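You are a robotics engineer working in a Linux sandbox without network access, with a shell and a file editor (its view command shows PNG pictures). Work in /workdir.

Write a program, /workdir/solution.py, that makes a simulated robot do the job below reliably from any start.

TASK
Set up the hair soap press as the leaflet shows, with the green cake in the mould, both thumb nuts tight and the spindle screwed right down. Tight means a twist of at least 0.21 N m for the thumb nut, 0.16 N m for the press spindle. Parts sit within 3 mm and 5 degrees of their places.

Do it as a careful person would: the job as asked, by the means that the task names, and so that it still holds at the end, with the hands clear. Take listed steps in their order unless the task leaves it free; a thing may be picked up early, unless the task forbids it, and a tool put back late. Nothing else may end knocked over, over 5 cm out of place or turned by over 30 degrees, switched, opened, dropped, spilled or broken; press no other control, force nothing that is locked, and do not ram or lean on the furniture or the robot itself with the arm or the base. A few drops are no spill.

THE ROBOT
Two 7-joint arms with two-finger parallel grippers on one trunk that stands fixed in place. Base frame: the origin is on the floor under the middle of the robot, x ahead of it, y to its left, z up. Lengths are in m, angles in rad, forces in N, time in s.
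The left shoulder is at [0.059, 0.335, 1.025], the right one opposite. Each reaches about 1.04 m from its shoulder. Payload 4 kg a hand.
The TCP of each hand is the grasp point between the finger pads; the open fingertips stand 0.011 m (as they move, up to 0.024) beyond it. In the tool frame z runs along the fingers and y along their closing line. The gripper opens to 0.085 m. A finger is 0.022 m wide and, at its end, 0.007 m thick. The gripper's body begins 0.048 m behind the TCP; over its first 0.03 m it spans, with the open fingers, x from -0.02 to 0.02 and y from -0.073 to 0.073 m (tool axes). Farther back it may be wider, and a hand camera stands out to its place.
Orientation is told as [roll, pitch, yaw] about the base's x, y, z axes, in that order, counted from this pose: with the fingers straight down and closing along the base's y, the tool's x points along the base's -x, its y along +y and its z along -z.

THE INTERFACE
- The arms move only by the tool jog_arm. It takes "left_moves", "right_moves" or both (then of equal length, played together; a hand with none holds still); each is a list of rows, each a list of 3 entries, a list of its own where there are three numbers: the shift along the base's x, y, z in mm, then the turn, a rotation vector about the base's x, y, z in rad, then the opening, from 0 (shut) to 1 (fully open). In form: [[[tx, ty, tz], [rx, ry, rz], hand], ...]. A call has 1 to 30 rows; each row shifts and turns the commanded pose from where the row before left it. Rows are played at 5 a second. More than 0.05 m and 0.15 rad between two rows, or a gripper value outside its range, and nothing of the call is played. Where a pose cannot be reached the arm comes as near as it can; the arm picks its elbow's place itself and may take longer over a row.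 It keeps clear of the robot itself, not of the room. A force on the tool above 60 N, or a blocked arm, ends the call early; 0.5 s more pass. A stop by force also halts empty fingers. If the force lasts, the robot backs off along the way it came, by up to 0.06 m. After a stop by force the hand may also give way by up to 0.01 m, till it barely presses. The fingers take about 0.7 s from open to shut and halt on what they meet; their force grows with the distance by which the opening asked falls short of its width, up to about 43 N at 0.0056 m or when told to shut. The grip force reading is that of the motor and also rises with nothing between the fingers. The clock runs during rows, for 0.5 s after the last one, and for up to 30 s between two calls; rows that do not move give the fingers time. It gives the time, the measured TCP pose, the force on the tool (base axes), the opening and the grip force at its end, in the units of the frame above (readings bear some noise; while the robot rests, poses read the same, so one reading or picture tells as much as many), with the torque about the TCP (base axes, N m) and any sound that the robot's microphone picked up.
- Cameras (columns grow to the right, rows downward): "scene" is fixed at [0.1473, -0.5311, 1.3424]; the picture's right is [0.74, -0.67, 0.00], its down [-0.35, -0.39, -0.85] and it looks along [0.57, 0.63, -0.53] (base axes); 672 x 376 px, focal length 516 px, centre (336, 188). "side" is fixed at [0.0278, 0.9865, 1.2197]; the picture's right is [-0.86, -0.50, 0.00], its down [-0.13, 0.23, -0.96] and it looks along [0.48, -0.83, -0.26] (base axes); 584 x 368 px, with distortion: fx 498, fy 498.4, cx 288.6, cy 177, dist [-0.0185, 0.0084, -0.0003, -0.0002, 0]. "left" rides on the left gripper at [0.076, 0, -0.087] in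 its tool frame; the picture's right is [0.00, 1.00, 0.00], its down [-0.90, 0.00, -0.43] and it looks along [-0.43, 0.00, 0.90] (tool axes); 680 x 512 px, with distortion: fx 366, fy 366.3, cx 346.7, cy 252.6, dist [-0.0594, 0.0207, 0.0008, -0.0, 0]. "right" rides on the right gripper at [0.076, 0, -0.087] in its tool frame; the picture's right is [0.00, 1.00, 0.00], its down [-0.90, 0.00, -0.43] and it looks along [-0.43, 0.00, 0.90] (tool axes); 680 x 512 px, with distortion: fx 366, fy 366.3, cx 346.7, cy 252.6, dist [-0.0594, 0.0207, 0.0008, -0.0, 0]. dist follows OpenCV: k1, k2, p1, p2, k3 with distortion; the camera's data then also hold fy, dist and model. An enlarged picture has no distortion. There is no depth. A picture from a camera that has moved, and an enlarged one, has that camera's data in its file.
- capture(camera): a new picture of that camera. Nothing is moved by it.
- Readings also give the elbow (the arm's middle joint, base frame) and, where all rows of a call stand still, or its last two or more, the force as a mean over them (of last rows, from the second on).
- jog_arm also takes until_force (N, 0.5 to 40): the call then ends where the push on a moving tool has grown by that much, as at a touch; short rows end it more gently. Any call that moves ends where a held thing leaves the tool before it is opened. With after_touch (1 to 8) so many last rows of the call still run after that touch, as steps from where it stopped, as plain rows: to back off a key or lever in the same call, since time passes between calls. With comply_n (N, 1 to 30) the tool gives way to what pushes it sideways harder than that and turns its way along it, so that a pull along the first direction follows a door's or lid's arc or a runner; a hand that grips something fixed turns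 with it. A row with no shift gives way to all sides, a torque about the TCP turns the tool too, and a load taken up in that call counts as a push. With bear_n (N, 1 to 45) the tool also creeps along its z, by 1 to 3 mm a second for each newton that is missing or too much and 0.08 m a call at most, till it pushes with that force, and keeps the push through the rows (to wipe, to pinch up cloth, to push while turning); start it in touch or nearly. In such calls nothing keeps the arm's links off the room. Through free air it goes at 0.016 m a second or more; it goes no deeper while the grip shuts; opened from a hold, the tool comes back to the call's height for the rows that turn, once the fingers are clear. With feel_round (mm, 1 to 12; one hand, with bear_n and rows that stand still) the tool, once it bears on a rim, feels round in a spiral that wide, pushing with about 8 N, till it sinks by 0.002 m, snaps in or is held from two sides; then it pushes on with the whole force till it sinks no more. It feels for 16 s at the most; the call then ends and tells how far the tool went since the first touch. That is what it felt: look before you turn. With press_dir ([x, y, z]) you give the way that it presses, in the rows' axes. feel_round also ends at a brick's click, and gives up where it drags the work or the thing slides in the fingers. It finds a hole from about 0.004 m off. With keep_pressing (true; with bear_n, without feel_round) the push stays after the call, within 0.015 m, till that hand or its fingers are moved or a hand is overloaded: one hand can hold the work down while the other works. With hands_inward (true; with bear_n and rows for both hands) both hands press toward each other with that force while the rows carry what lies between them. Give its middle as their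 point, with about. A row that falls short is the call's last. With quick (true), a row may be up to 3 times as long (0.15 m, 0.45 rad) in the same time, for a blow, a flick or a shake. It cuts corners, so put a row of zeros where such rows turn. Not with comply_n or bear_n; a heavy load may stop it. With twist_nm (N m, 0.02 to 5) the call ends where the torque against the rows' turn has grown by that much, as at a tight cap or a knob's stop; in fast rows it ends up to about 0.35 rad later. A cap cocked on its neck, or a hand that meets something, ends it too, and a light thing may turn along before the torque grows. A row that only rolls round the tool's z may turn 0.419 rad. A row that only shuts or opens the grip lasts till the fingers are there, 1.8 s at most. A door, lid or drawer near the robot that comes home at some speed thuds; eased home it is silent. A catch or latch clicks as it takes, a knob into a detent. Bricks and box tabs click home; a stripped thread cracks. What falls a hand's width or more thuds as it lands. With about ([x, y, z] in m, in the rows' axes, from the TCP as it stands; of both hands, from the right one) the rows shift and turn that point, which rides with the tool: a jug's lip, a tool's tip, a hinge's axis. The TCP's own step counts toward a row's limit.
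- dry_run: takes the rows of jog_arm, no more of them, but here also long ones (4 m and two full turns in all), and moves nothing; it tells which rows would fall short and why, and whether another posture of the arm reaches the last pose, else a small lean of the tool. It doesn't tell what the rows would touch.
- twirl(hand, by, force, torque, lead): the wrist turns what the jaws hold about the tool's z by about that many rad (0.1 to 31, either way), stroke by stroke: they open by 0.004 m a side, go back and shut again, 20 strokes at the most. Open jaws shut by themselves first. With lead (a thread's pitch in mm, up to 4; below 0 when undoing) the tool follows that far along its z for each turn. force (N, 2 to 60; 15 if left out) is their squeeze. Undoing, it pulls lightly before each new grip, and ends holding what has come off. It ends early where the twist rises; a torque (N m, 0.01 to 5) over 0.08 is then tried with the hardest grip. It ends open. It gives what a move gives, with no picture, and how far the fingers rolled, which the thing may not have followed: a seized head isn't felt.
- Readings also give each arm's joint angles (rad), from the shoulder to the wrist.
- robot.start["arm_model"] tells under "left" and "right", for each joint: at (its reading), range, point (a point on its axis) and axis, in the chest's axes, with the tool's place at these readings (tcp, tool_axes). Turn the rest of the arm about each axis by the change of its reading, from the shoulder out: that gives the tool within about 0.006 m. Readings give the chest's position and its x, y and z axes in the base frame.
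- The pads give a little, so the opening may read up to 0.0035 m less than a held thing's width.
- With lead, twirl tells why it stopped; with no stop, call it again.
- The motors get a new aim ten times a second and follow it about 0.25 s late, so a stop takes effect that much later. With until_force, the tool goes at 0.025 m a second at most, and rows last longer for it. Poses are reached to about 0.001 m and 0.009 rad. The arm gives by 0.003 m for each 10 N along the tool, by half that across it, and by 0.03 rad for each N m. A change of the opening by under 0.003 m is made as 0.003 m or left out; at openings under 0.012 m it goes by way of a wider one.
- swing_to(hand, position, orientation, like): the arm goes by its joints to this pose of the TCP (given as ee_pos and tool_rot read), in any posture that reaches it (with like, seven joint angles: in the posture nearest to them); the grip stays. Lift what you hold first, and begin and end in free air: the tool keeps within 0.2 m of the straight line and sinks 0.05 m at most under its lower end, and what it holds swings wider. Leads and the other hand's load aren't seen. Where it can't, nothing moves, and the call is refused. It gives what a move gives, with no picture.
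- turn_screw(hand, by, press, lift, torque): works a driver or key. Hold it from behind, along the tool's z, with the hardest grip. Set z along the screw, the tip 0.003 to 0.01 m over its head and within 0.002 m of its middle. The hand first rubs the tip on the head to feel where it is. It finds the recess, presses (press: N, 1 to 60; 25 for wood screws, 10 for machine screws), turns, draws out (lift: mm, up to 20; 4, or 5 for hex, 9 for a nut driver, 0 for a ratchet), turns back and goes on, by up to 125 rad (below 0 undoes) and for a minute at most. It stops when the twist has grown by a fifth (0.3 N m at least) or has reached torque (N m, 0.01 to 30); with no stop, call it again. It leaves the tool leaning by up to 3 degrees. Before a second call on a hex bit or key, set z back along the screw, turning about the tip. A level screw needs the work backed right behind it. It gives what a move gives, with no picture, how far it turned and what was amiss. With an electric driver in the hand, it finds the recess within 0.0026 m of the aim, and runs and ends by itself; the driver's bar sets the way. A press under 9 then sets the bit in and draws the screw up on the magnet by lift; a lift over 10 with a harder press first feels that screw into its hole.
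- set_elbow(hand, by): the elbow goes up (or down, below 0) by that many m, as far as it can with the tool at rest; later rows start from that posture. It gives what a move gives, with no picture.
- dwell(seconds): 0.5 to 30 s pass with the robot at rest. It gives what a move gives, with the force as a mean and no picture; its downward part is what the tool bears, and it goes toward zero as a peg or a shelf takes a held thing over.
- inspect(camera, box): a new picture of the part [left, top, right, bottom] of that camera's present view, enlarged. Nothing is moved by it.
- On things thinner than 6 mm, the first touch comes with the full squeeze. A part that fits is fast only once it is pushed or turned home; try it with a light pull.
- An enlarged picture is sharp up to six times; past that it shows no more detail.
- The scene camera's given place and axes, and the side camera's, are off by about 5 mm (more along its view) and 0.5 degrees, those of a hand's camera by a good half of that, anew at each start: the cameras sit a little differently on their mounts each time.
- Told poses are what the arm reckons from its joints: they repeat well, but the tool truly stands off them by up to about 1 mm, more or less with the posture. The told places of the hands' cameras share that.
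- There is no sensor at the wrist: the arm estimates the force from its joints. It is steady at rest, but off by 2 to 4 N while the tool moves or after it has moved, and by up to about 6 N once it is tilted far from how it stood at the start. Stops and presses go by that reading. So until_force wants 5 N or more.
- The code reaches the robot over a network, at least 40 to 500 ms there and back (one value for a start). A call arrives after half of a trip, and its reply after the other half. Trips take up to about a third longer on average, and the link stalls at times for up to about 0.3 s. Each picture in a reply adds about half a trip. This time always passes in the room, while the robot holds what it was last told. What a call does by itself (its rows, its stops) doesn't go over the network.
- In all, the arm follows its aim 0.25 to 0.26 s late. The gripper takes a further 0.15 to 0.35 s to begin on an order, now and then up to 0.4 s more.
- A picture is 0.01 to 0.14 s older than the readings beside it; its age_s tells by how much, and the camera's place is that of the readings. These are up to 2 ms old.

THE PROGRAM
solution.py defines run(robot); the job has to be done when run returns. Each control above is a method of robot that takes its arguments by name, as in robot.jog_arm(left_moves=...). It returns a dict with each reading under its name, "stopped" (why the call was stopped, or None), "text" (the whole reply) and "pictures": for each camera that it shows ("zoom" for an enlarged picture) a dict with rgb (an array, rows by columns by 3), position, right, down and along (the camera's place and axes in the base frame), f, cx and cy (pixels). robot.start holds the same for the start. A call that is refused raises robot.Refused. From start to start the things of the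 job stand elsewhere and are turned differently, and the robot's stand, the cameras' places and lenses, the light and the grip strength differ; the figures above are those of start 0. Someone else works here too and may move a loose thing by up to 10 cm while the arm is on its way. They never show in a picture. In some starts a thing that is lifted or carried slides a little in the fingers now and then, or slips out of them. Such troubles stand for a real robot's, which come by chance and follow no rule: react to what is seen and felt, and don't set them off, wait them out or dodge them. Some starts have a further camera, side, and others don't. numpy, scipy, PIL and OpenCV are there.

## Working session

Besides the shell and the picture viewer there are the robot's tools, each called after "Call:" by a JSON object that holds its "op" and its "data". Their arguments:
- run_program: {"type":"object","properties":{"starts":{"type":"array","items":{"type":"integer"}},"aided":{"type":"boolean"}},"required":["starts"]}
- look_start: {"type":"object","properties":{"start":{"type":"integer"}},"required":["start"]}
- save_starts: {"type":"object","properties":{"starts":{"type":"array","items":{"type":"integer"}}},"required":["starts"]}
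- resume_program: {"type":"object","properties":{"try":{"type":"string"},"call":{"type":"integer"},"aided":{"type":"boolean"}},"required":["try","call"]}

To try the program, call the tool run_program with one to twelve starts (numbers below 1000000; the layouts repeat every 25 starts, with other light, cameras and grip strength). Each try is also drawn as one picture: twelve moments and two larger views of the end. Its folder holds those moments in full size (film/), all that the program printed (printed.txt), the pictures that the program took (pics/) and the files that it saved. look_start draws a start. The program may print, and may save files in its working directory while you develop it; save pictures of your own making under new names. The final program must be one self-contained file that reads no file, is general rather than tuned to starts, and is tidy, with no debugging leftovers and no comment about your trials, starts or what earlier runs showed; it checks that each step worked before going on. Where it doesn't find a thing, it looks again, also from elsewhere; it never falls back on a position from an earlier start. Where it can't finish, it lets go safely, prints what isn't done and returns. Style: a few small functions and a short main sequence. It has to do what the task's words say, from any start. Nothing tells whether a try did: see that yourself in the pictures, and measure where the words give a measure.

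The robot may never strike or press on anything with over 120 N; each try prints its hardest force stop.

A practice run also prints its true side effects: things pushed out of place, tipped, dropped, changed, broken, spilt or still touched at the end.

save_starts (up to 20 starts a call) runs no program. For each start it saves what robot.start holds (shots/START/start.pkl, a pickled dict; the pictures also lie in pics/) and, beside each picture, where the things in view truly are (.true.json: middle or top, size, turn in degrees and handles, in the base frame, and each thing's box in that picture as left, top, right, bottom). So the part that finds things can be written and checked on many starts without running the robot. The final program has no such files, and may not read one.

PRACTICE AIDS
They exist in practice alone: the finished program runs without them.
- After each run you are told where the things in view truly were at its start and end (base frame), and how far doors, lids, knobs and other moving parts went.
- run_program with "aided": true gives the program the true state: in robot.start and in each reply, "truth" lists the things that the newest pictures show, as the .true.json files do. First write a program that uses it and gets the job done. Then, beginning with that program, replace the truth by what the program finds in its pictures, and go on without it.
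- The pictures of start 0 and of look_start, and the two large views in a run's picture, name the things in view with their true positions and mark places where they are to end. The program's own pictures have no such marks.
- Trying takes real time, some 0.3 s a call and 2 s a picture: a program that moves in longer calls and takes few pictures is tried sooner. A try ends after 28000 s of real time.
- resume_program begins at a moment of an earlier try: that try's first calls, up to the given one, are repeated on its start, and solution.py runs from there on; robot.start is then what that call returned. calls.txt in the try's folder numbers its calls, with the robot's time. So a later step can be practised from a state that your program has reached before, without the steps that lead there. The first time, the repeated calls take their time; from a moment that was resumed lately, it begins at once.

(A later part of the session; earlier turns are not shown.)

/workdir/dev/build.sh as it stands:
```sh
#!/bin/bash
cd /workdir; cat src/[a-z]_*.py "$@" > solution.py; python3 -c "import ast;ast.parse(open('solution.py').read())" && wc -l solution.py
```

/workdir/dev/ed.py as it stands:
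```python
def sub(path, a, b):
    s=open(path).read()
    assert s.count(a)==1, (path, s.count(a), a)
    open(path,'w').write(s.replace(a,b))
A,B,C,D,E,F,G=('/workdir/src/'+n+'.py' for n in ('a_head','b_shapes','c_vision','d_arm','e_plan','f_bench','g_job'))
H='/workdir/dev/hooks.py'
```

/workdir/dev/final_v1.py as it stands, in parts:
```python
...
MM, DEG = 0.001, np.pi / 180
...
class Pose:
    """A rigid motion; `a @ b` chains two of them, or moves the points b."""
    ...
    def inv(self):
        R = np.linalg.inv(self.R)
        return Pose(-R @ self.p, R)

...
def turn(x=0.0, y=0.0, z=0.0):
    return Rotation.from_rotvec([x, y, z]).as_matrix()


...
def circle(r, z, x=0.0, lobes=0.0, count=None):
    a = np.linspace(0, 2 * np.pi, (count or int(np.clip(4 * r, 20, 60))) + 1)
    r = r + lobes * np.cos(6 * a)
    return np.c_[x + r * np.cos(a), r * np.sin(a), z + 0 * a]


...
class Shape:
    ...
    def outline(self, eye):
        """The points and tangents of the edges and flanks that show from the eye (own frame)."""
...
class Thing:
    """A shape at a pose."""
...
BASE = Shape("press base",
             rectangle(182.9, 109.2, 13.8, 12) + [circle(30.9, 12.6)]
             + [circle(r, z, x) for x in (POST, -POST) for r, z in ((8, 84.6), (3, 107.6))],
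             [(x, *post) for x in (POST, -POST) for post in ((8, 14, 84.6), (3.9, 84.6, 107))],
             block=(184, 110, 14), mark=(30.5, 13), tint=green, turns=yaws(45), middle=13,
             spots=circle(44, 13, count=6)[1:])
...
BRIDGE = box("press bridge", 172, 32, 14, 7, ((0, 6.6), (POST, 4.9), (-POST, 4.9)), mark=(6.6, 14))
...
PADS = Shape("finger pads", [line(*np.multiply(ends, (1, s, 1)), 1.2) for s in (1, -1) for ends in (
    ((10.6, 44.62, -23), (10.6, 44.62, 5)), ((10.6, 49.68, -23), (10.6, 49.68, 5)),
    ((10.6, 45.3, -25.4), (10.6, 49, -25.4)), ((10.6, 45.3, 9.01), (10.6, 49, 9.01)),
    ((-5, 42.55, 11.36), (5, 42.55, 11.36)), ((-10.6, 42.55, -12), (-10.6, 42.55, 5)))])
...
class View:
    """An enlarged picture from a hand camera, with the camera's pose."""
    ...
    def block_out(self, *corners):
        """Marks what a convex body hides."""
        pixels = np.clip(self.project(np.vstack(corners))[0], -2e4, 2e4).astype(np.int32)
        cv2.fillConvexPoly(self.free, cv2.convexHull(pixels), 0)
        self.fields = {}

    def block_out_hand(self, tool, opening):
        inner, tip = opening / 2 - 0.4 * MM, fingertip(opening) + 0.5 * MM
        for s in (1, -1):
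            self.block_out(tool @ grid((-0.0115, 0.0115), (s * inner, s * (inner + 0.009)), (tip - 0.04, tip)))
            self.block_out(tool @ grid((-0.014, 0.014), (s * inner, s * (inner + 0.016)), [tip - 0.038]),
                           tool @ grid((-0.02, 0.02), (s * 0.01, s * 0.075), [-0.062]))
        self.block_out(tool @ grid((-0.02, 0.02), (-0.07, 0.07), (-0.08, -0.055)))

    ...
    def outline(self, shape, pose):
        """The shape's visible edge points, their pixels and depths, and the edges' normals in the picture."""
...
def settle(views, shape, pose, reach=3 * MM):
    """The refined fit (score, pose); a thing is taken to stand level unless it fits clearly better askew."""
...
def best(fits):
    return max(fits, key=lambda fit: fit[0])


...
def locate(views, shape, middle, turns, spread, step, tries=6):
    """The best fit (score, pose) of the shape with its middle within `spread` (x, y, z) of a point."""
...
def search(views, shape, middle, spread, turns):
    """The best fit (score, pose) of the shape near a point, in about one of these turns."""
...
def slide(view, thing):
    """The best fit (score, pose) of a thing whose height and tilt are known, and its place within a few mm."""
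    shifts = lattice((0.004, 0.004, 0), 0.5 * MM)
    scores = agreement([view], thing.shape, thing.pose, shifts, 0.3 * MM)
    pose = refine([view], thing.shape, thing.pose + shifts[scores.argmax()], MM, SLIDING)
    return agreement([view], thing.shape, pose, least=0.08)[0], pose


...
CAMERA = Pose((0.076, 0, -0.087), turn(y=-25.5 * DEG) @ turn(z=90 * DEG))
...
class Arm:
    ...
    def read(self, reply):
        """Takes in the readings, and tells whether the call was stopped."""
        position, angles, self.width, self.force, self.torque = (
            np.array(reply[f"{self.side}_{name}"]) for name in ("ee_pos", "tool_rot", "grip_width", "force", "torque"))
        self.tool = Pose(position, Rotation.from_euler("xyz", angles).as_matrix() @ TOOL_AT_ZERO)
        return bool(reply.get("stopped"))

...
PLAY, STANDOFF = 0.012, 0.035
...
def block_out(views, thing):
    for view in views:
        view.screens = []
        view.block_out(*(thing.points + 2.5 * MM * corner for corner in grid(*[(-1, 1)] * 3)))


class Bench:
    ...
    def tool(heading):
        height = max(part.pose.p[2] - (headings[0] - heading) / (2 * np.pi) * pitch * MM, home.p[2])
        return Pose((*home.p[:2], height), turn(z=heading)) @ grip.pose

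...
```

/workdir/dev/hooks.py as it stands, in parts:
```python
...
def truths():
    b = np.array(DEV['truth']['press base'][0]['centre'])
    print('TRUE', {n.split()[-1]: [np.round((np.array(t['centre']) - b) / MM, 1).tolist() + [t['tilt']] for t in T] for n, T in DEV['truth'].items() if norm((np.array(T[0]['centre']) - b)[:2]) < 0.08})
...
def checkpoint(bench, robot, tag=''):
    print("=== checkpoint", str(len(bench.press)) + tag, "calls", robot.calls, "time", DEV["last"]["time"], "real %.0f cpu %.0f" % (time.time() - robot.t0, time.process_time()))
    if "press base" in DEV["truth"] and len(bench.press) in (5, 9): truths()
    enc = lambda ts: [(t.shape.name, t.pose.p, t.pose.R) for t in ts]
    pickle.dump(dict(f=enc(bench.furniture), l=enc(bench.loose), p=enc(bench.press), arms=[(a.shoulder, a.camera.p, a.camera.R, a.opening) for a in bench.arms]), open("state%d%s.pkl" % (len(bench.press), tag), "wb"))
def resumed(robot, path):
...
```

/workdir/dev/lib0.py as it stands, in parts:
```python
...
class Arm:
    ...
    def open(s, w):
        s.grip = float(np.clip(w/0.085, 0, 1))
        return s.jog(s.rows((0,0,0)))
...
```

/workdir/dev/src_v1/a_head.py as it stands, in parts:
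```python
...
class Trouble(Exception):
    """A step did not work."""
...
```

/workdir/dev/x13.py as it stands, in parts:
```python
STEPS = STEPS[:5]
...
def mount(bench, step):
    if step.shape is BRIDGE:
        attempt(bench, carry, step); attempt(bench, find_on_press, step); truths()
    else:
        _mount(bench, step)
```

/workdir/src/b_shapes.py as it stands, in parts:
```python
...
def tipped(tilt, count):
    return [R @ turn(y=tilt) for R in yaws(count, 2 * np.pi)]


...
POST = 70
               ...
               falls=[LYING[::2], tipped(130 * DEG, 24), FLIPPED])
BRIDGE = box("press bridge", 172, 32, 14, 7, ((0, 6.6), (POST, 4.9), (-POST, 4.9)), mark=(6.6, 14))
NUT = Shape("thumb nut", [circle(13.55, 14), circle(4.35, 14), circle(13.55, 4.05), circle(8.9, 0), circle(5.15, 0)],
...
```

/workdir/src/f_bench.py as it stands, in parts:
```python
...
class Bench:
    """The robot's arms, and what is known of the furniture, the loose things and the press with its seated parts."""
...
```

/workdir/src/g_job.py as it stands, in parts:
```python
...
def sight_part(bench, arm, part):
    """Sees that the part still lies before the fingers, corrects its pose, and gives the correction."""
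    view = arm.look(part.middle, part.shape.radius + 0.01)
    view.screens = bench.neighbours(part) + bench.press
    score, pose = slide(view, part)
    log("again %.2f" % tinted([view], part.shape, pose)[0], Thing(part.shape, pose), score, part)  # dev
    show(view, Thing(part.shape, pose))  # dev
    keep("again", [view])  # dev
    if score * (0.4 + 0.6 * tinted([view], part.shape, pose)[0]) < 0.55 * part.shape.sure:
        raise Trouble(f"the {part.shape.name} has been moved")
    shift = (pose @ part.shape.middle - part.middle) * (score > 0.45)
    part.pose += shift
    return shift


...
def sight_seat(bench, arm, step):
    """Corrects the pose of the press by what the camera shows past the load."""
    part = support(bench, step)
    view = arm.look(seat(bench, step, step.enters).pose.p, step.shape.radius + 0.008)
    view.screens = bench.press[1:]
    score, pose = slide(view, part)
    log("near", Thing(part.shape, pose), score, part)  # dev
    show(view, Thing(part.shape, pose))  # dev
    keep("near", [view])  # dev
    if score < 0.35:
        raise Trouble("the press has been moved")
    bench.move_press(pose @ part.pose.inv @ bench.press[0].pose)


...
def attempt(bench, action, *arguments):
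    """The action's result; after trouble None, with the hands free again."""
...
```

```bash
cd /workdir; cat runs/050_start14/pics/193_zoom.json; cat > dev/off2.py <<'EOF'
"""offline helper: rebuild views from a run's pics"""
import json, sys, numpy as np, cv2, importlib.util
from PIL import Image
exec(open('/workdir/dev/final_v1.py').read() if len(sys.argv) < 2 or not sys.argv[1].endswith('.py') else open(sys.argv[1]).read())
np.set_printoptions(precision=2, suppress=True, linewidth=200)
def pic(run, n):
    j = json.load(open(f'/workdir/runs/{run}/pics/{n:03d}_zoom.json'))
    j['rgb'] = np.array(Image.open(f'/workdir/runs/{run}/pics/{n:03d}_zoom.png').convert('RGB'))
    return j
def tool_of(j):
    R = np.array([j['right'], j['down'], j['along']]).T
    u, _, vt = np.linalg.svd(R)
    return Pose(j['position'], u @ vt) @ CAMERA.inv
def calib(run, a, b):
    js = [pic(run, a), pic(run, b)]; tool = tool_of(js[0])
    views = [View(j, tool @ CAMERA) for j in js]
    camera, middle = views[0].camera, tool @ PADS.middle
    score, seen = best(locate(views, PADS, middle + camera.axis * depth, [tool.R], (6 * MM,) * 3, 1.5 * MM) for depth in (-7 * MM, 0, 7 * MM))
    return seen.inv @ camera
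def view(run, n, cam, width):
    j = pic(run, n); tool = tool_of(j); v = View(j, tool @ cam); v.block_out_hand(tool, width); v.tool = tool
    return v
def draw(v, *things):
    im = np.clip(v.rgb * (0.6 + 0.4 * v.free[..., None]), 0, 255).astype(np.uint8)
    for t in things:
        for a in v.outline(t.shape, t.pose)[1]:
            cv2.circle(im, tuple(int(k) for k in np.clip(np.round(a * 16), -1e6, 1e6)), 18, (255, 0, 255), -1, cv2.LINE_AA, 4)
    return im[..., ::-1]
EOF
cat > /tmp/a.py <<'EOF'
exec(open('/workdir/dev/off2.py').read())
run='050_start14'
cam=calib(run,9,10); print(cam.p/MM)
vs=[view(run,n,cam,.085) for n in (177,179)]
s,bp=search(vs,BRIDGE,np.array([.592,-.08,.761]),(.02,.02,.012),BRIDGE.turns); print('bridge',s,bp@BRIDGE.middle/MM,bp.yaw/DEG,bp.tilt/DEG)
vs=[view(run,n,cam,.085) for n in (182,184)]
s,base=locate(vs,BASE,np.array([.717,-.076,.767]),[turn(z=-88*DEG)],(.012,.012,0),2*MM); print('base',s,base.p/MM,base.yaw/DEG)
v=view(run,187,cam,.044); print('tool',v.tool.p/MM, v.tool.R)
s,p=slide(v,Thing(BRIDGE,bp)); print('again',s,p@BRIDGE.middle/MM,p.yaw/DEG); ims=[draw(v,Thing(BRIDGE,p))]
take=v.tool+STANDOFF*v.tool.axis+(p.p-bp.p)
load=take.inv@p
v=view(run,193,cam,.032); held=v.tool@load; print('held',held@BRIDGE.middle/MM,held.tilt/DEG,held.yaw/DEG)
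s,p=settle([v],BRIDGE,held,2*MM); print('settle',s,p@BRIDGE.middle/MM,p.tilt/DEG,p.yaw/DEG)
swings = [turn(*angle * DEG * v.tool.R[:, 1]) @ held.R for angle in range(-30, 31, 6)]
s2,p2=locate([v],BRIDGE,held@BRIDGE.middle,swings,(.01,)*3,2*MM); print('locate',s2,p2@BRIDGE.middle/MM,p2.tilt/DEG,p2.yaw/DEG)
ims+=[draw(v,Thing(BRIDGE,p)),draw(v,Thing(BRIDGE,p2))]
v=view(run,194,cam,.032); v.block_out(p@(1.05*BRIDGE.points))
s,b2=slide(v,Thing(BASE,base)); print('near',s,b2.p/MM,b2.yaw/DEG); ims+=[draw(v,Thing(BASE,b2))]
cv2.imwrite('/tmp/m.png',np.vstack([np.hstack(ims[:2]),np.hstack(ims[2:])]))
EOF
python3 /tmp/a.py
```

```text
{"position": [0.7187, -0.0873, 1.0156], "right": [0.9993, 0.0378, -0.0035], "down": [0.0379, -0.9989, 0.0282], "along": [-0.0024, -0.0283, -0.9996], "f": 350.3, "cx": 346.7, "cy": 249.4, "age_s": 0.073}[ 76.28   0.88 -91.58]
bridge 0.9268322820248811 [594.06 -79.46 760.42] 91.82739528457276 1.7075472925031877e-06
base 0.4535577295952548 [719.06 -75.9  755.09] -88.33108968870964
tool [595.06 -98.07 814.45] [[-0.03  1.   -0.01]
 [ 0.91  0.03  0.41]
 [ 0.41  0.   -0.91]]
again 0.3025817318239074 [592.42 -83.36 760.42] 92.01428871500315
held [ 718.86 -117.16  883.23] 0.24959487497620744 92.55280223660864
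settle 0.2365427824321546 [ 719.3  -116.28  880.85] 2.3562505042581448 91.89799297582769
locate 0.3361407299431003 [ 719.71 -118.24  877.05] 0.0 91.60079189717372
near 0.6584104181645991 [718.08 -75.7  755.09] -88.17409451728041
```

View /tmp/m.png

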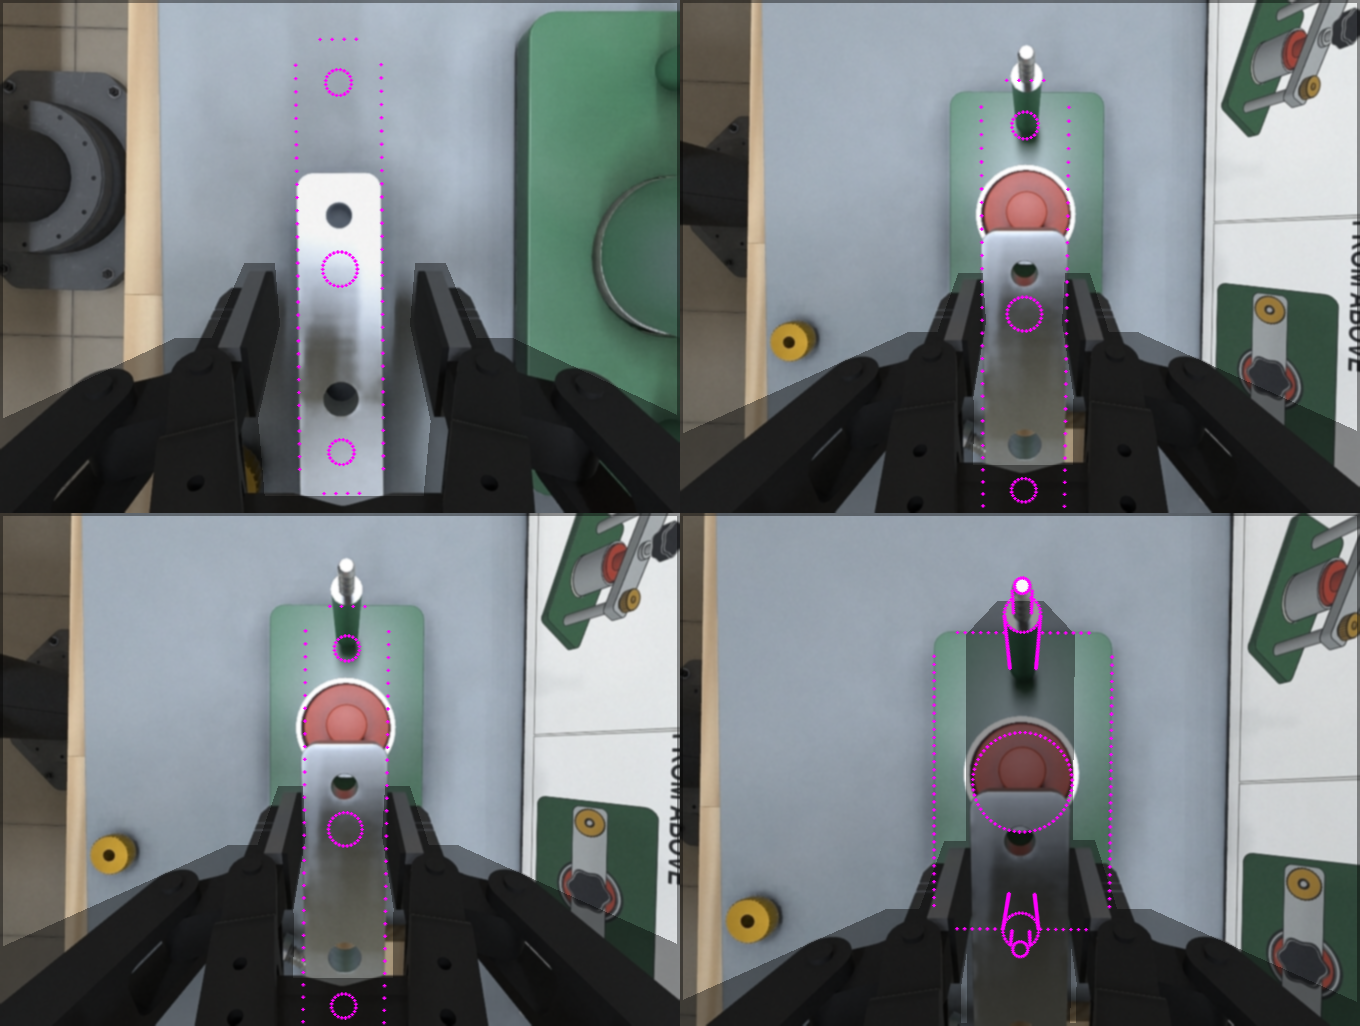

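```bash
cd /workdir; python3 - <<'EOF'
import glob,re,collections,numpy as np
A=collections.defaultdict(list);L=collections.defaultdict(list);M=collections.defaultdict(list);P=collections.defaultdict(list);N=collections.defaultdict(list)
for f in sorted(glob.glob('runs/0*/printed.txt')):
    if int(f[5:8])<30: continue
    cur=None
    for l in open(f):
        m=re.match(r'again (\S+) (\w+ \w+) (\S+) .*?(err \[(.*?)\])? ?(tilt \d+ )?rel',l)
        if m:
            cur=m[2]; e=np.linalg.norm([float(k) for k in m[5].split()][:2]) if m[5] else -1
            A[cur].append((round(float(m[3])*(0.4+0.6*float(m[1])),2),round(e),f[5:-12]))
        m=re.match(r'load load (\S+)',l)
        if m and cur: L[cur].append((float(m[1]),f[5:-12]))
        m=re.match(r'measure (\w+ \w+) (\S+) .*?err \[(.*?)\]',l)
        if m: M[m[1]].append((float(m[2]),round(np.linalg.norm([float(k) for k in m[3].split()]))))
        m=re.match(r'ON PRESS (\w+ \w+) (\S+) .*?err \[(.*?)\]',l)
        if m: P[m[1]].append((float(m[2]),round(np.linalg.norm([float(k) for k in m[3].split()]))))
        m=re.match(r'near (\w+ \w+) (\S+) .*?err \[(.*?)\]',l)
        if m: N[cur].append((float(m[2]),round(np.linalg.norm([float(k) for k in m[3].split()]))))
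for t,D in (('again',A),('load',L),('measure',M),('on press',P),('near',N)):
    print(t)
    for k,v in D.items(): v=sorted(v); print('  ',k,len(v),'med',v[len(v)//2][0],[x[:2] if t!='load' else x[0] for x in v[:9]])
EOF
```

```text
again
   press spindle 30 med 0.46 [(0.06, 3), (0.1, 2), (0.17, 3), (0.2, 5), (0.26, 1), (0.3, 2), (0.31, 0), (0.36, 1), (0.39, 1)]
   flower die 36 med 0.57 [(0.02, 92), (0.35, 8), (0.35, 9), (0.39, 7), (0.45, 3), (0.47, 2), (0.48, 1), (0.48, 2), (0.5, 1)]
   mould ring 28 med 0.74 [(-0.0, 64), (0.36, 2), (0.57, 1), (0.59, 1), (0.59, 1), (0.6, 2), (0.6, 2), (0.62, 2), (0.64, 1)]
   soap cake 28 med 0.67 [(0.56, 2), (0.6, 0), (0.6, 2), (0.6, 2), (0.61, 1), (0.62, 1), (0.62, 1), (0.62, 1), (0.63, 1)]
   press piston 29 med 0.64 [(0.49, 1), (0.51, 2), (0.53, 1), (0.55, 1), (0.56, 1), (0.58, 1), (0.59, 0), (0.59, 1), (0.61, 1)]
   press bridge 26 med 0.9 [(0.84, 1), (0.85, 1), (0.85, 1), (0.85, 1), (0.86, 1), (0.87, 1), (0.88, 1), (0.88, 1), (0.88, 1)]
   thumb nut 63 med 0.61 [(0.47, 1), (0.5, 2), (0.5, 2), (0.5, 2), (0.51, 1), (0.52, 1), (0.52, 2), (0.52, 2), (0.53, 1)]
load
   press spindle 28 med 0.6 [0.28, 0.36, 0.38, 0.49, 0.49, 0.52, 0.52, 0.52, 0.54]
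   flower die 31 med 0.49 [0.36, 0.37, 0.38, 0.38, 0.38, 0.39, 0.4, 0.41, 0.41]
   mould ring 30 med 0.78 [0.68, 0.69, 0.71, 0.72, 0.73, 0.74, 0.75, 0.75, 0.76]
   soap cake 28 med 0.75 [0.66, 0.66, 0.67, 0.7, 0.71, 0.71, 0.71, 0.72, 0.72]
   press piston 35 med 0.7 [0.56, 0.56, 0.56, 0.58, 0.59, 0.62, 0.63, 0.63, 0.66]
   press bridge 26 med 0.8 [0.73, 0.73, 0.73, 0.74, 0.77, 0.77, 0.77, 0.78, 0.79]
   thumb nut 63 med 0.61 [0.52, 0.55, 0.56, 0.56, 0.57, 0.57, 0.58, 0.58, 0.58]
measure
   flower die 62 med 0.69 [(0.51, 13), (0.51, 17), (0.52, 17), (0.53, 1), (0.54, 1), (0.58, 0), (0.59, 1), (0.59, 2), (0.6, 2)]
   mould ring 43 med 0.81 [(0.0, 174), (0.0, 174), (0.0, 175), (0.0, 175), (0.53, 2), (0.55, 174), (0.69, 1), (0.69, 2), (0.7, 1)]
   soap cake 39 med 0.73 [(0.47, 1), (0.56, 1), (0.56, 1), (0.56, 2), (0.57, 1), (0.59, 2), (0.6, 1), (0.62, 1), (0.63, 1)]
   press piston 38 med 0.69 [(0.54, 1), (0.54, 3), (0.56, 2), (0.58, 2), (0.58, 3), (0.6, 2), (0.61, 2), (0.62, 1), (0.62, 1)]
   press bridge 37 med 0.92 [(0.87, 1), (0.87, 2), (0.88, 2), (0.89, 1), (0.89, 2), (0.9, 1), (0.9, 2), (0.9, 3), (0.91, 0)]
   thumb nut 113 med 0.79 [(0.09, 107), (0.59, 1), (0.62, 1), (0.68, 1), (0.7, 2), (0.7, 2), (0.7, 2), (0.71, 1), (0.71, 2)]
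   press spindle 45 med 0.4 [(0.13, 17), (0.26, 4), (0.27, 2), (0.27, 6), (0.29, 1), (0.3, 1), (0.3, 2), (0.31, 1), (0.33, 1)]
on press
   flower die 42 med 0.73 [(0.18, 151), (0.18, 280), (0.26, 123), (0.27, 104), (0.27, 206), (0.29, 101), (0.31, 130), (0.59, 2), (0.6, 1)]
   mould ring 36 med 0.86 [(0.56, 173), (0.58, 192), (0.58, 285), (0.62, 173), (0.62, 173), (0.62, 173), (0.62, 173), (0.63, 173), (0.81, 2)]
   soap cake 31 med 0.76 [(0.25, 226), (0.25, 267), (0.65, 3), (0.69, 0), (0.71, 4), (0.72, 1), (0.72, 3), (0.73, 2), (0.73, 2)]
   press piston 31 med 0.78 [(0.21, 227), (0.22, 262), (0.23, 134), (0.56, 2), (0.64, 1), (0.73, 3), (0.75, 1), (0.75, 2), (0.76, 2)]
   press bridge 29 med 0.8 [(0.17, 199), (0.71, 3), (0.77, 2), (0.78, 0), (0.78, 1), (0.78, 1), (0.78, 2), (0.79, 1), (0.79, 1)]
   thumb nut 149 med 0.69 [(0.18, 138), (0.19, 132), (0.19, 140), (0.19, 235), (0.2, 137), (0.2, 237), (0.2, 303), (0.21, 140), (0.24, 142)]
   press spindle 81 med 0.56 [(0.07, 253), (0.07, 256), (0.07, 265), (0.07, 271), (0.07, 272), (0.08, 263), (0.08, 263), (0.08, 265), (0.08, 266)]
near
   None 20 med 0.76 [(0.36, 7), (0.4, 5), (0.44, 2), (0.45, 5), (0.63, 0), (0.65, 1), (0.67, 1), (0.72, 1), (0.75, 0)]
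   press spindle 1 med 0.44 [(0.44, 2)]
   flower die 28 med 0.84 [(0.73, 2), (0.78, 2), (0.8, 1), (0.8, 1), (0.8, 3), (0.81, 1), (0.81, 3), (0.82, 1), (0.82, 1)]
   mould ring 28 med 0.74 [(0.63, 2), (0.66, 4), (0.69, 3), (0.7, 2), (0.71, 3), (0.72, 1), (0.72, 2), (0.72, 2), (0.73, 1)]
   soap cake 26 med 0.9 [(0.52, 3), (0.57, 2), (0.57, 2), (0.59, 3), (0.61, 2), (0.7, 1), (0.71, 2), (0.85, 1), (0.86, 2)]
   press piston 26 med 0.9 [(0.56, 3), (0.56, 3), (0.67, 2), (0.73, 1), (0.79, 1), (0.82, 1), (0.83, 3), (0.84, 1), (0.86, 1)]
   press bridge 26 med 0.65 [(0.55, 2), (0.56, 1), (0.62, 1), (0.63, 1), (0.63, 1), (0.63, 1), (0.63, 2), (0.64, 3), (0.65, 0)]
   thumb nut 53 med 0.82 [(0.0, 6), (0.65, 2), (0.67, 2), (0.68, 1), (0.69, 3), (0.72, 2), (0.73, 1), (0.73, 2), (0.74, 1)]
```

```bash
cd /workdir; grep -h -B2 -A2 FELT runs/0[34]*/printed.txt | cut -c1-150 | head -60; grep -c . runs/050_start18/calls.txt; awk '{print $4}' runs/050_start18/calls.txt | uniq -c | awk '$1>25 || $2=="swing_to"' | tr '\n' ';' | tr -s ' '; echo; for s in 13 15 16 17; do awk '{print $4}' runs/050_start$s/calls.txt | uniq -c | awk '$1>25' | tr '\n' ';' | tr -s ' '; echo; done
```

```text
PUT True [ 0.54 -0.09  8.04] [-2.2  6.1  0.3]
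   [stop 115] stopped in row 2 (right hand): it sank and bears again, or is held from two sides; the commanded pose is now the measured one
FELT [-2.46 -4.59  0.94] [ 2.4  9.6 -0.8] time: 1488.2
left_ee_pos: [0.5201, 0.4998, 1.0299]
left_tool_rot: [-0.007, 0.002, -2.796]
--
put cost 0.03 [-18.21 -15.47 -20.72]
PUT False [ 0.42 -0.65  3.64] [-1.4 -1.8  3.9]
FELT [-2.28 -2.95  4.14] [6.7 7.3 5.2]
put cost 0.03 [-18.21 -15.47 -20.72]
load load 0.76 shift [-2.16 -0.47  3.75] tilt [1.44 0.51 0.64] width 0.0576  TRUE [-2.42 -0.07  3.39] tilt 1 vs 1.7
--
put cost 0.03 [-19.   -13.7  -21.27]
PUT False [ 0.21 -0.25  3.62] [-1.3 -1.   2.9]
FELT [-0.39 -3.65  3.52] [9.5 4.3 2.4]
put cost 0.03 [-19.   -13.7  -21.27]
load load 0.72 shift [-2.57  0.22  2.6 ] tilt [-0.65 -1.9  -0.33] width 0.0576  TRUE [-2.48  0.98  2.34] tilt 3 vs 1.5
--
PUT True [-0.13  0.07 20.89] [-2.6 -1.3  0.3]
   [stop 143] stopped in row 2 (right hand): it sank and bears again, or is held from two sides; the commanded pose is now the measured one
FELT [ 0.37  1.77 -2.21] [-1.8 -1.3  0.1]
base press base 0.51 [733  43 808] tilt 0.0 err [ 1.2 -0.8 -0.4] tilt 0 rel [ 1.4 -0.7 -0.6] yaw 0.28
ON PRESS press bridge 0.79 [734  43 845] tilt 0.0 err [ 0.6 -0.2 -0.7] tilt 0 rel [-0.4 -0.4 84.5] yaw -0.22
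--
put cost 0.00 [-13.82 -24.11  -0.63]
PUT True [0.41 0.11 3.  ] [1.2 0.3 4. ]
FELT [ 0.81 -1.79  2.4 ] [5.9 4.9 8. ]
base press base 0.65 [708 -28 807] tilt 0.0 err [-0.1  0.3 -0.7] tilt 0 rel [-0.1  0.6  0.2] yaw 0.36
ON PRESS soap cake 0.81 [709 -29 787] tilt 0.0 err [ 1.  -0.3 -4.8] tilt 0 rel [-1.6 -1.  23.7] yaw -0.40
826
 1 swing_to; 1 swing_to; 1 swing_to; 1 swing_to; 1 swing_to; 1 swing_to; 1 swing_to; 1 swing_to; 1 swing_to; 169 jog_arm; 109 jog_arm; 1 swing_to; 169 jog_arm; 1 swing_to; 117 jog_arm; 1 swing_to;
 105 jog_arm; 105 jog_arm; 105 jog_arm;
 161 jog_arm; 209 jog_arm; 134 jog_arm;
 257 jog_arm; 129 jog_arm; 105 jog_arm;
 181 jog_arm; 197 jog_arm; 114 jog_arm;
```

View /workdir/runs/050_start18/film.png

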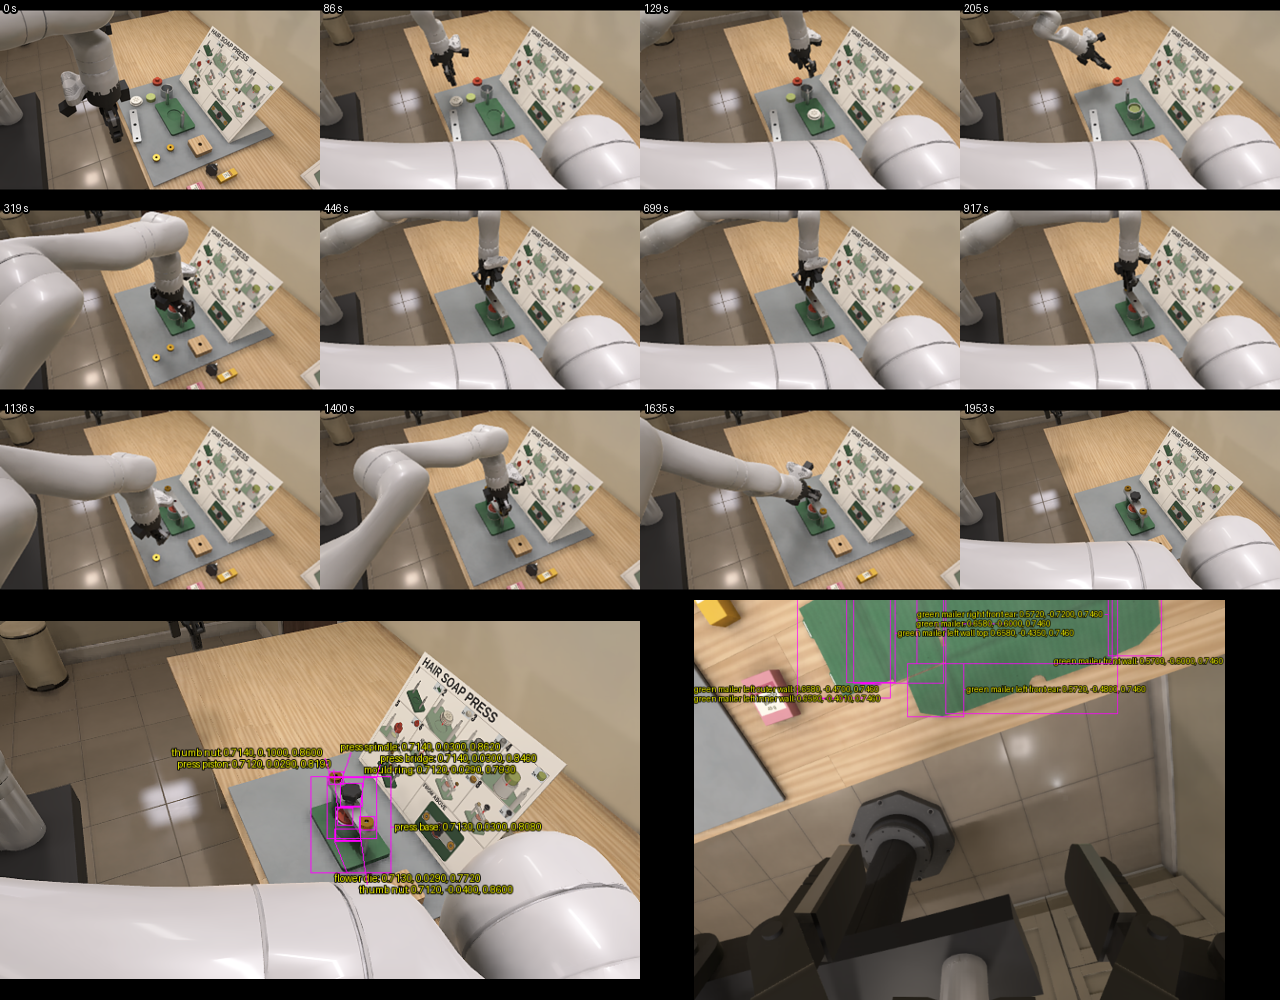

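```bash
cd /workdir/dev; cat > /tmp/e.py <<'EOF'
from ed import *
sub(G, "< 0.55 * part.shape.sure:", "< part.shape.sure - 0.1:")
sub(G, """    if score < 0.35:
        raise Trouble("the press has been moved")""", """    if score < 0.45:
        raise Trouble("the press has been moved")""")
sub(B, """(-POST, 4.9)), mark=(6.6, 14))""", """(-POST, 4.9)), mark=(6.6, 14), sure=0.6,
             falls=[tipped(tilt * DEG, 90) for tilt in (10, 20, 30)])""")
EOF
PYTHONPATH=. python3 /tmp/e.py; cd ..; cat > dev/r6.py <<'EOF'


def run(robot):
    bench, robot = resumed(robot, "/workdir/runs/051_start14/state5.pkl")
    bench.loose = [t for t in bench.loose if t.shape is not BRIDGE]
    for arm in bench.arms: arm.opening = float(arm.width)
    bench.dropped.add(BRIDGE)
    attempt(bench, Bench.survey)
    checkpoint(bench, robot)
    mount(bench, STEPS[4]); truths()
    checkpoint(bench, robot)
EOF
dev/build.sh dev/hooks.py dev/r6.py
```

```text
1345 solution.py
```

Call:
{"op": "resume_program", "data": {"try": "050_start14", "call": 173, "aided": true}}

```text
start 14: the program crashed; ended at 1181 s after 242 calls; force stops 0; side effects: none; picture: runs/052_start14/film.png
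truly, at the start (base frame, m): press base middle [0.717, -0.076, 0.808], turned -88.0 degrees; flower die middle [0.548, 0.147, 0.763], turned -88.0 degrees; mould ring middle [0.717, 0.079, 0.776], turned -88.0 degrees; soap cake middle [0.636, 0.084, 0.765], turned 166.0 degrees; press piston middle [0.716, 0.19, 0.766], turned -140.0 degrees; press bridge middle [0.592, -0.08, 0.761], turned -88.0 degrees; thumb nut middle [0.548, -0.17, 0.761], turned -76.0 degrees; thumb nut middle [0.538, -0.267, 0.761], turned 108.0 degrees; press spindle middle [0.672, -0.228, 0.775], turned -25.0 degrees; shampoo bar middle [0.638, -0.39, 0.755], turned -94.0 degrees; parts stand middle [0.743, -0.255, 0.766], turned -88.0 degrees; hair oil carton middle [0.758, -0.385, 0.756], turned -94.0 degrees; green mailer left inner wall middle [0.658, -0.501, 0.746], turned to 0.0 degrees (shut 90.0, open 0.0); green mailer left wall top middle [0.658, -0.535, 0.746], turned to 0.0 degrees (shut 90.0, open 0.0); green mailer left front ear middle [0.572, -0.58, 0.746], turned to -0.0 degrees (shut 90.0, open 0.0); work board middle [0.782, -0.074, 0.749], turned -88.0 degrees
truly, at the end (base frame, m): press base middle [0.717, -0.076, 0.808], turned -88.0 degrees; flower die middle [0.717, -0.077, 0.772], turned -96.0 degrees; mould ring middle [0.717, -0.077, 0.793], turned -120.0 degrees; soap cake middle [0.717, -0.079, 0.792], turned 148.0 degrees; press piston middle [0.716, -0.077, 0.819], turned -154.0 degrees; press bridge middle [0.747, -0.13, 0.808], turned -58.0 degrees; thumb nut middle [0.548, -0.17, 0.761], turned -76.0 degrees; thumb nut middle [0.538, -0.267, 0.761], turned 108.0 degrees; press spindle middle [0.672, -0.228, 0.775], turned -25.0 degrees; parts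 stand middle [0.743, -0.255, 0.766], turned -88.0 degrees; work board middle [0.782, -0.074, 0.749], turned -88.0 degrees; shampoo bar middle [0.638, -0.39, 0.755], turned -94.0 degrees; hair oil carton middle [0.758, -0.385, 0.756], turned -94.0 degrees; leaflet middle [0.946, -0.069, 0.887], turned -88.0 degrees
truly, parts that move: green mailer left inner wall turns from 90 (shut) to 0 (open) degrees: 0 at the start, 0 to 0 on the way, 0 at the end; green mailer left wall top turns from 90 (shut) to 0 (open) degrees: 0 at the start, 0 to 0 on the way, 0 at the end; green mailer left front ear turns from 90 (shut) to 0 (open) degrees: -0 at the start, -0 to -0 on the way, -0 at the end; green mailer left outer wall turns from 90 (shut) to 0 (open) degrees: -0 at the start, -0 to -0 on the way, -0 at the end; green mailer front wall turns from 90 (shut) to 0 (open) degrees: 0 at the start, 0 to 0 on the way, 0 at the end; green mailer left back ear turns from 90 (shut) to 0 (open) degrees: 0 at the start, 0 to 0 on the way, 0 at the end
t 11.9 err [-225.8   25.3  -29.9] tilt 34
Trouble: the press bridge is not where it was.
base press base 0.45 [718 -75 808] tilt 0.0 err [1.  0.6 0.3] tilt 0 rel [ 0.2 -0.   0.1] yaw 0.08
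ON PRESS press bridge 0.13 [717 -81 853] tilt 23.3 err [-29.6  48.7  45.4] tilt 34 rel [-3.   0.6 92.5] yaw 0.16
Trouble: the press bridge is not on the press.
survey press base 0.41 [718 -76 808] tilt 0.0 err [ 1.1  0.2 -0.1] tilt 0
survey thumb nut 0.84 [ 539 -267  760] tilt 0.0 err [ 1.   0.  -1.5] tilt 0
survey thumb nut 0.83 [ 549 -170  760] tilt 0.0 err [ 0.6 -0.3 -0.9] tilt 0
survey parts stand 0.84 [ 744 -255  766] tilt 0.0 err [ 0.6 -0.2 -0. ] tilt 0
survey press spindle 0.39 [ 673 -229  774] tilt 89.8 err [ 0.9 -0.6 -0.6] tilt 90
survey shampoo bar 0.79 [ 640 -391  753] tilt 0.0 err [ 1.6 -0.7 -2.1] tilt 0
survey hair oil carton 0.76 [ 759 -385  755] tilt 0.0 err [ 1.2  0.  -0.8] tilt 0
survey press bridge 0.50 [880 412 783] tilt 31.2 err [133.3 542.5 -25.5] tilt 34
measure press bridge 0.26 [865 392 771] tilt 0.0 err [118.1 522.2 -37.4] tilt 34
Trouble: the press bridge is not where it was.
base press base 0.42 [718 -75 810] tilt 0.0 err [0.8 0.7 1.5] tilt 0 rel [0.6 0.3 1.6] yaw 0.04
ON PRESS press bridge 0.13 [716 -81 855] tilt 10.9 err [-31.3  49.   47.3] tilt 34 rel [-6.8  1.8 92.7] yaw -0.86
Trouble: the press bridge is not on the press.
survey press base 0.43 [717 -76 808] tilt 0.0 err [0.5 0.2 0.4] tilt 0
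survey thumb nut 0.85 [ 539 -267  761] tilt 0.0 err [0.9 0.3 0.1] tilt 0
survey thumb nut 0.82 [ 549 -170  761] tilt 0.0 err [ 0.9 -0.2 -0.4] tilt 0
survey parts stand 0.85 [ 744 -255  766] tilt 0.0 err [ 0.9 -0.   0.5] tilt 0
survey press spindle 0.35 [ 673 -228  775] tilt 89.8 err [ 0.9 -0.1  0.4] tilt 90
survey shampoo bar 0.80 [ 640 -390  754] tilt 0.0 err [ 1.5 -0.3 -1. ] tilt 0
survey hair oil carton 0.77 [ 760 -385  756] tilt 0.0 err [ 1.5  0.  -0.4] tilt 0
survey press bridge 0.50 [873 413 771] tilt 21.5 err [125.6 543.5 -36.9] tilt 34
Traceback (most recent call last):
  File "solution.py", line 1344, in run
    mount(bench, STEPS[4]); truths()
    ~~~~~^^^^^^^^^^^^^^^^^
  File "solution.py", line 1155, in mount
    raise Trouble(f"the {step.shape.name} is not in its place")
<run_path>.Trouble: the press bridge is not in its place
```

```bash
cd /workdir; grep -E 'bridge|checkpoint' runs/052_start14/printed.txt | grep -v 'ON PRESS' | cut -c1-150 | head -30; ls runs/052_start14/k*survey*
```

```text
survey press bridge 0.50 [875 406 769] tilt 19.8 err [128.3 536.4 -39.4] tilt 34
=== checkpoint 5 calls 12 time 415.7 real 191 cpu 208
TRUE {'base': [[0.0, 0.0, 0.0, 0]], 'die': [[0.0, -1.0, -36.0, 0]], 'ring': [[0.0, -1.0, -15.0, 0]], 'cake': [[0.0, -3.0, -16.0, 0]], 'piston': [[-1.0
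measure press bridge 0.26 [863 426 772] tilt 0.0 err [116.3 556.2 -36.3] tilt 34
Trouble: the press bridge is not where it was.
Trouble: the press bridge is not on the press.
survey press bridge 0.42 [862 266 766] tilt 15.9 err [115.  395.8 -41.8] tilt 34
Trouble: the press bridge was not found.
Trouble: the press bridge is not on the press.
survey press bridge 0.51 [859 410 782] tilt 30.7 err [111.6 539.8 -25.9] tilt 34
measure press bridge 0.25 [862 431 770] tilt 5.2 err [115.1 560.9 -38. ] tilt 34
Trouble: the press bridge is not where it was.
Trouble: the press bridge is not on the press.
survey press bridge 0.51 [884 331 799] tilt 30.9 err [136.9 461.3  -9.1] tilt 34
measure press bridge 0.26 [879 335 799] tilt 0.0 err [132.5 464.7  -9.1] tilt 34
Trouble: the press bridge is not where it was.
Trouble: the press bridge is not on the press.
survey press bridge 0.49 [847 394 789] tilt 33.9 err [100.2 523.6 -19.1] tilt 34
measure press bridge 0.26 [865 397 803] tilt 0.0 err [118.  527.3  -5. ] tilt 34
Trouble: the press bridge is not where it was.
Trouble: the press bridge is not on the press.
survey press bridge 0.49 [873 397 778] tilt 30.4 err [126.2 526.6 -29.7] tilt 34
measure press bridge 0.24 [873 417 794] tilt 0.0 err [126.1 546.6 -14.4] tilt 34
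Trouble: the press bridge is not where it was.
Trouble: the press bridge is not on the press.
survey press bridge 0.44 [ 729 -458  745] tilt 0.0 err [ -18.3 -328.2  -62.6] tilt 34
measure press bridge 0.30 [ 732 -475  738] tilt 0.0 err [ -14.6 -345.5  -69.6] tilt 34
Trouble: the press bridge is not where it was.
Trouble: the press bridge is not on the press.
survey press bridge 0.43 [859 264 768] tilt 17.8 err [112.2 393.9 -40.1] tilt 34
runs/052_start14/k000_survey.pkl
runs/052_start14/k005_survey.pkl
runs/052_start14/k008_survey.pkl
runs/052_start14/k013_survey.pkl
runs/052_start14/k018_survey.pkl
runs/052_start14/k023_survey.pkl
runs/052_start14/k028_survey.pkl
runs/052_start14/k033_survey.pkl
runs/052_start14/k038_survey.pkl
runs/052_start14/k043_survey.pkl
runs/052_start14/k048_survey.pkl
```

```bash
cd /workdir; cat dev/t36.py | head -40; cat > dev/t40.py <<'EOF'
import pickle, sys, time
exec(open('/workdir/solution.py').read())
def load(path):
    D = pickle.load(open(path, 'rb')); vs = []
    for d in D[:-1]:
        v = View.__new__(View); v.rgb = cv2.imdecode(d['rgb'], 1).astype(np.float32); v.free = cv2.imdecode(d['free'], 0)
        v.camera, v.f, v.centre = Pose(d['p'], d['R']), d['f'], d['centre']; v.usual, v.fields, v.screens = np.median(v.rgb[..., 1]), {}, []
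        vs.append(v)
    return vs, D[-1]
def draw(v, *things):
    im = np.clip(v.rgb * (0.6 + 0.4 * v.free[..., None]), 0, 255).astype(np.uint8)
    for t in things:
        for a in v.outline(t.shape, t.pose)[1]:
            cv2.circle(im, tuple(int(k) for k in np.clip(np.round(a * 16), -1e6, 1e6)), 18, (255, 0, 255), -1, cv2.LINE_AA, 4)
    return im[..., ::-1]
if __name__ == '__main__':
    vs, T = load('/workdir/runs/052_start14/k000_survey.pkl'); print(T['press bridge'])
    c = np.array(T['press bridge'][0]['centre'])
    s, p = locate(vs, BRIDGE, c, tipped(34 * DEG, 180), (0.004,) * 3, 2 * MM); print(s, p @ BRIDGE.middle, p.tilt / DEG, p.yaw / DEG, p.R)
    ims = [draw(v, Thing(BRIDGE, p)) for v in vs]
    cv2.imwrite('/tmp/m.png', np.vstack([np.hstack(ims[:2]), np.hstack(ims[2:])]))
EOF
python3 dev/t40.py
```

```text
from t33 import *
f='/workdir/runs/041_start0/k012_fsurvey.pkl'
def prep(f,t):
    vs,T=kept(f); b=mk(T)
    for view in vs:
        view.block_out(b.furniture[2].pose @ grid([-0.06], (-0.22, 0.22), (-0.02, 0.29)))
        for n in (DIE,RING,CAKE,PISTON,NUT,BRIDGE,SPINDLE,BAR,CARTON):
            for o in T.get(n.name,[]):
                if o!=t:
                    if n.block is None:
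                        u=np.random.default_rng(0).normal(size=(60,3)); view.block_out(o['centre']+u/norm(u,axis=1,keepdims=True)*max(o['size'])*.55)
                    else: view.block_out(Pose(o['centre'],turn(z=o['yaw']*DEG))@(grid(*[(-.52,.52)]*3)*o['size']))
    return vs,b
if __name__=='__main__':
  _,T=kept(f); t=[t for t in T['thumb nut'] if t['tilt']>60][0]; print(t)
  vs,b=prep(f,t)
  fit=b.search_fallen(vs,NUT,[(np.array(t['centre']),NUT.falls[0])],(.008,.008,.012)); print(fit[0],fit[1]@NUT.middle,fit[1].tilt/DEG)
  s,p=b.find(vs,NUT); print(s,p@NUT.middle,p.tilt/DEG)
  ims=[draw(v,NUT,p,draw(v,NUT,fit[1])) for v in vs]
  save(np.vstack([np.hstack(ims[:2]),np.hstack(ims[2:])]),'/tmp/a.png')
[{'name': 'press bridge', 'centre': [0.747, -0.13, 0.808], 'size': [0.172, 0.032, 0.014], 'yaw': -58.0, 'tilt': 34, 'foot_top_z': [0.754, 0.863]}]
0.5578191460503472 [ 0.75 -0.13  0.81] 34.409905843184646 -57.80510124360462 [[ 0.44  0.84  0.3 ]
 [-0.7   0.53 -0.48]
 [-0.57 -0.    0.83]]
```

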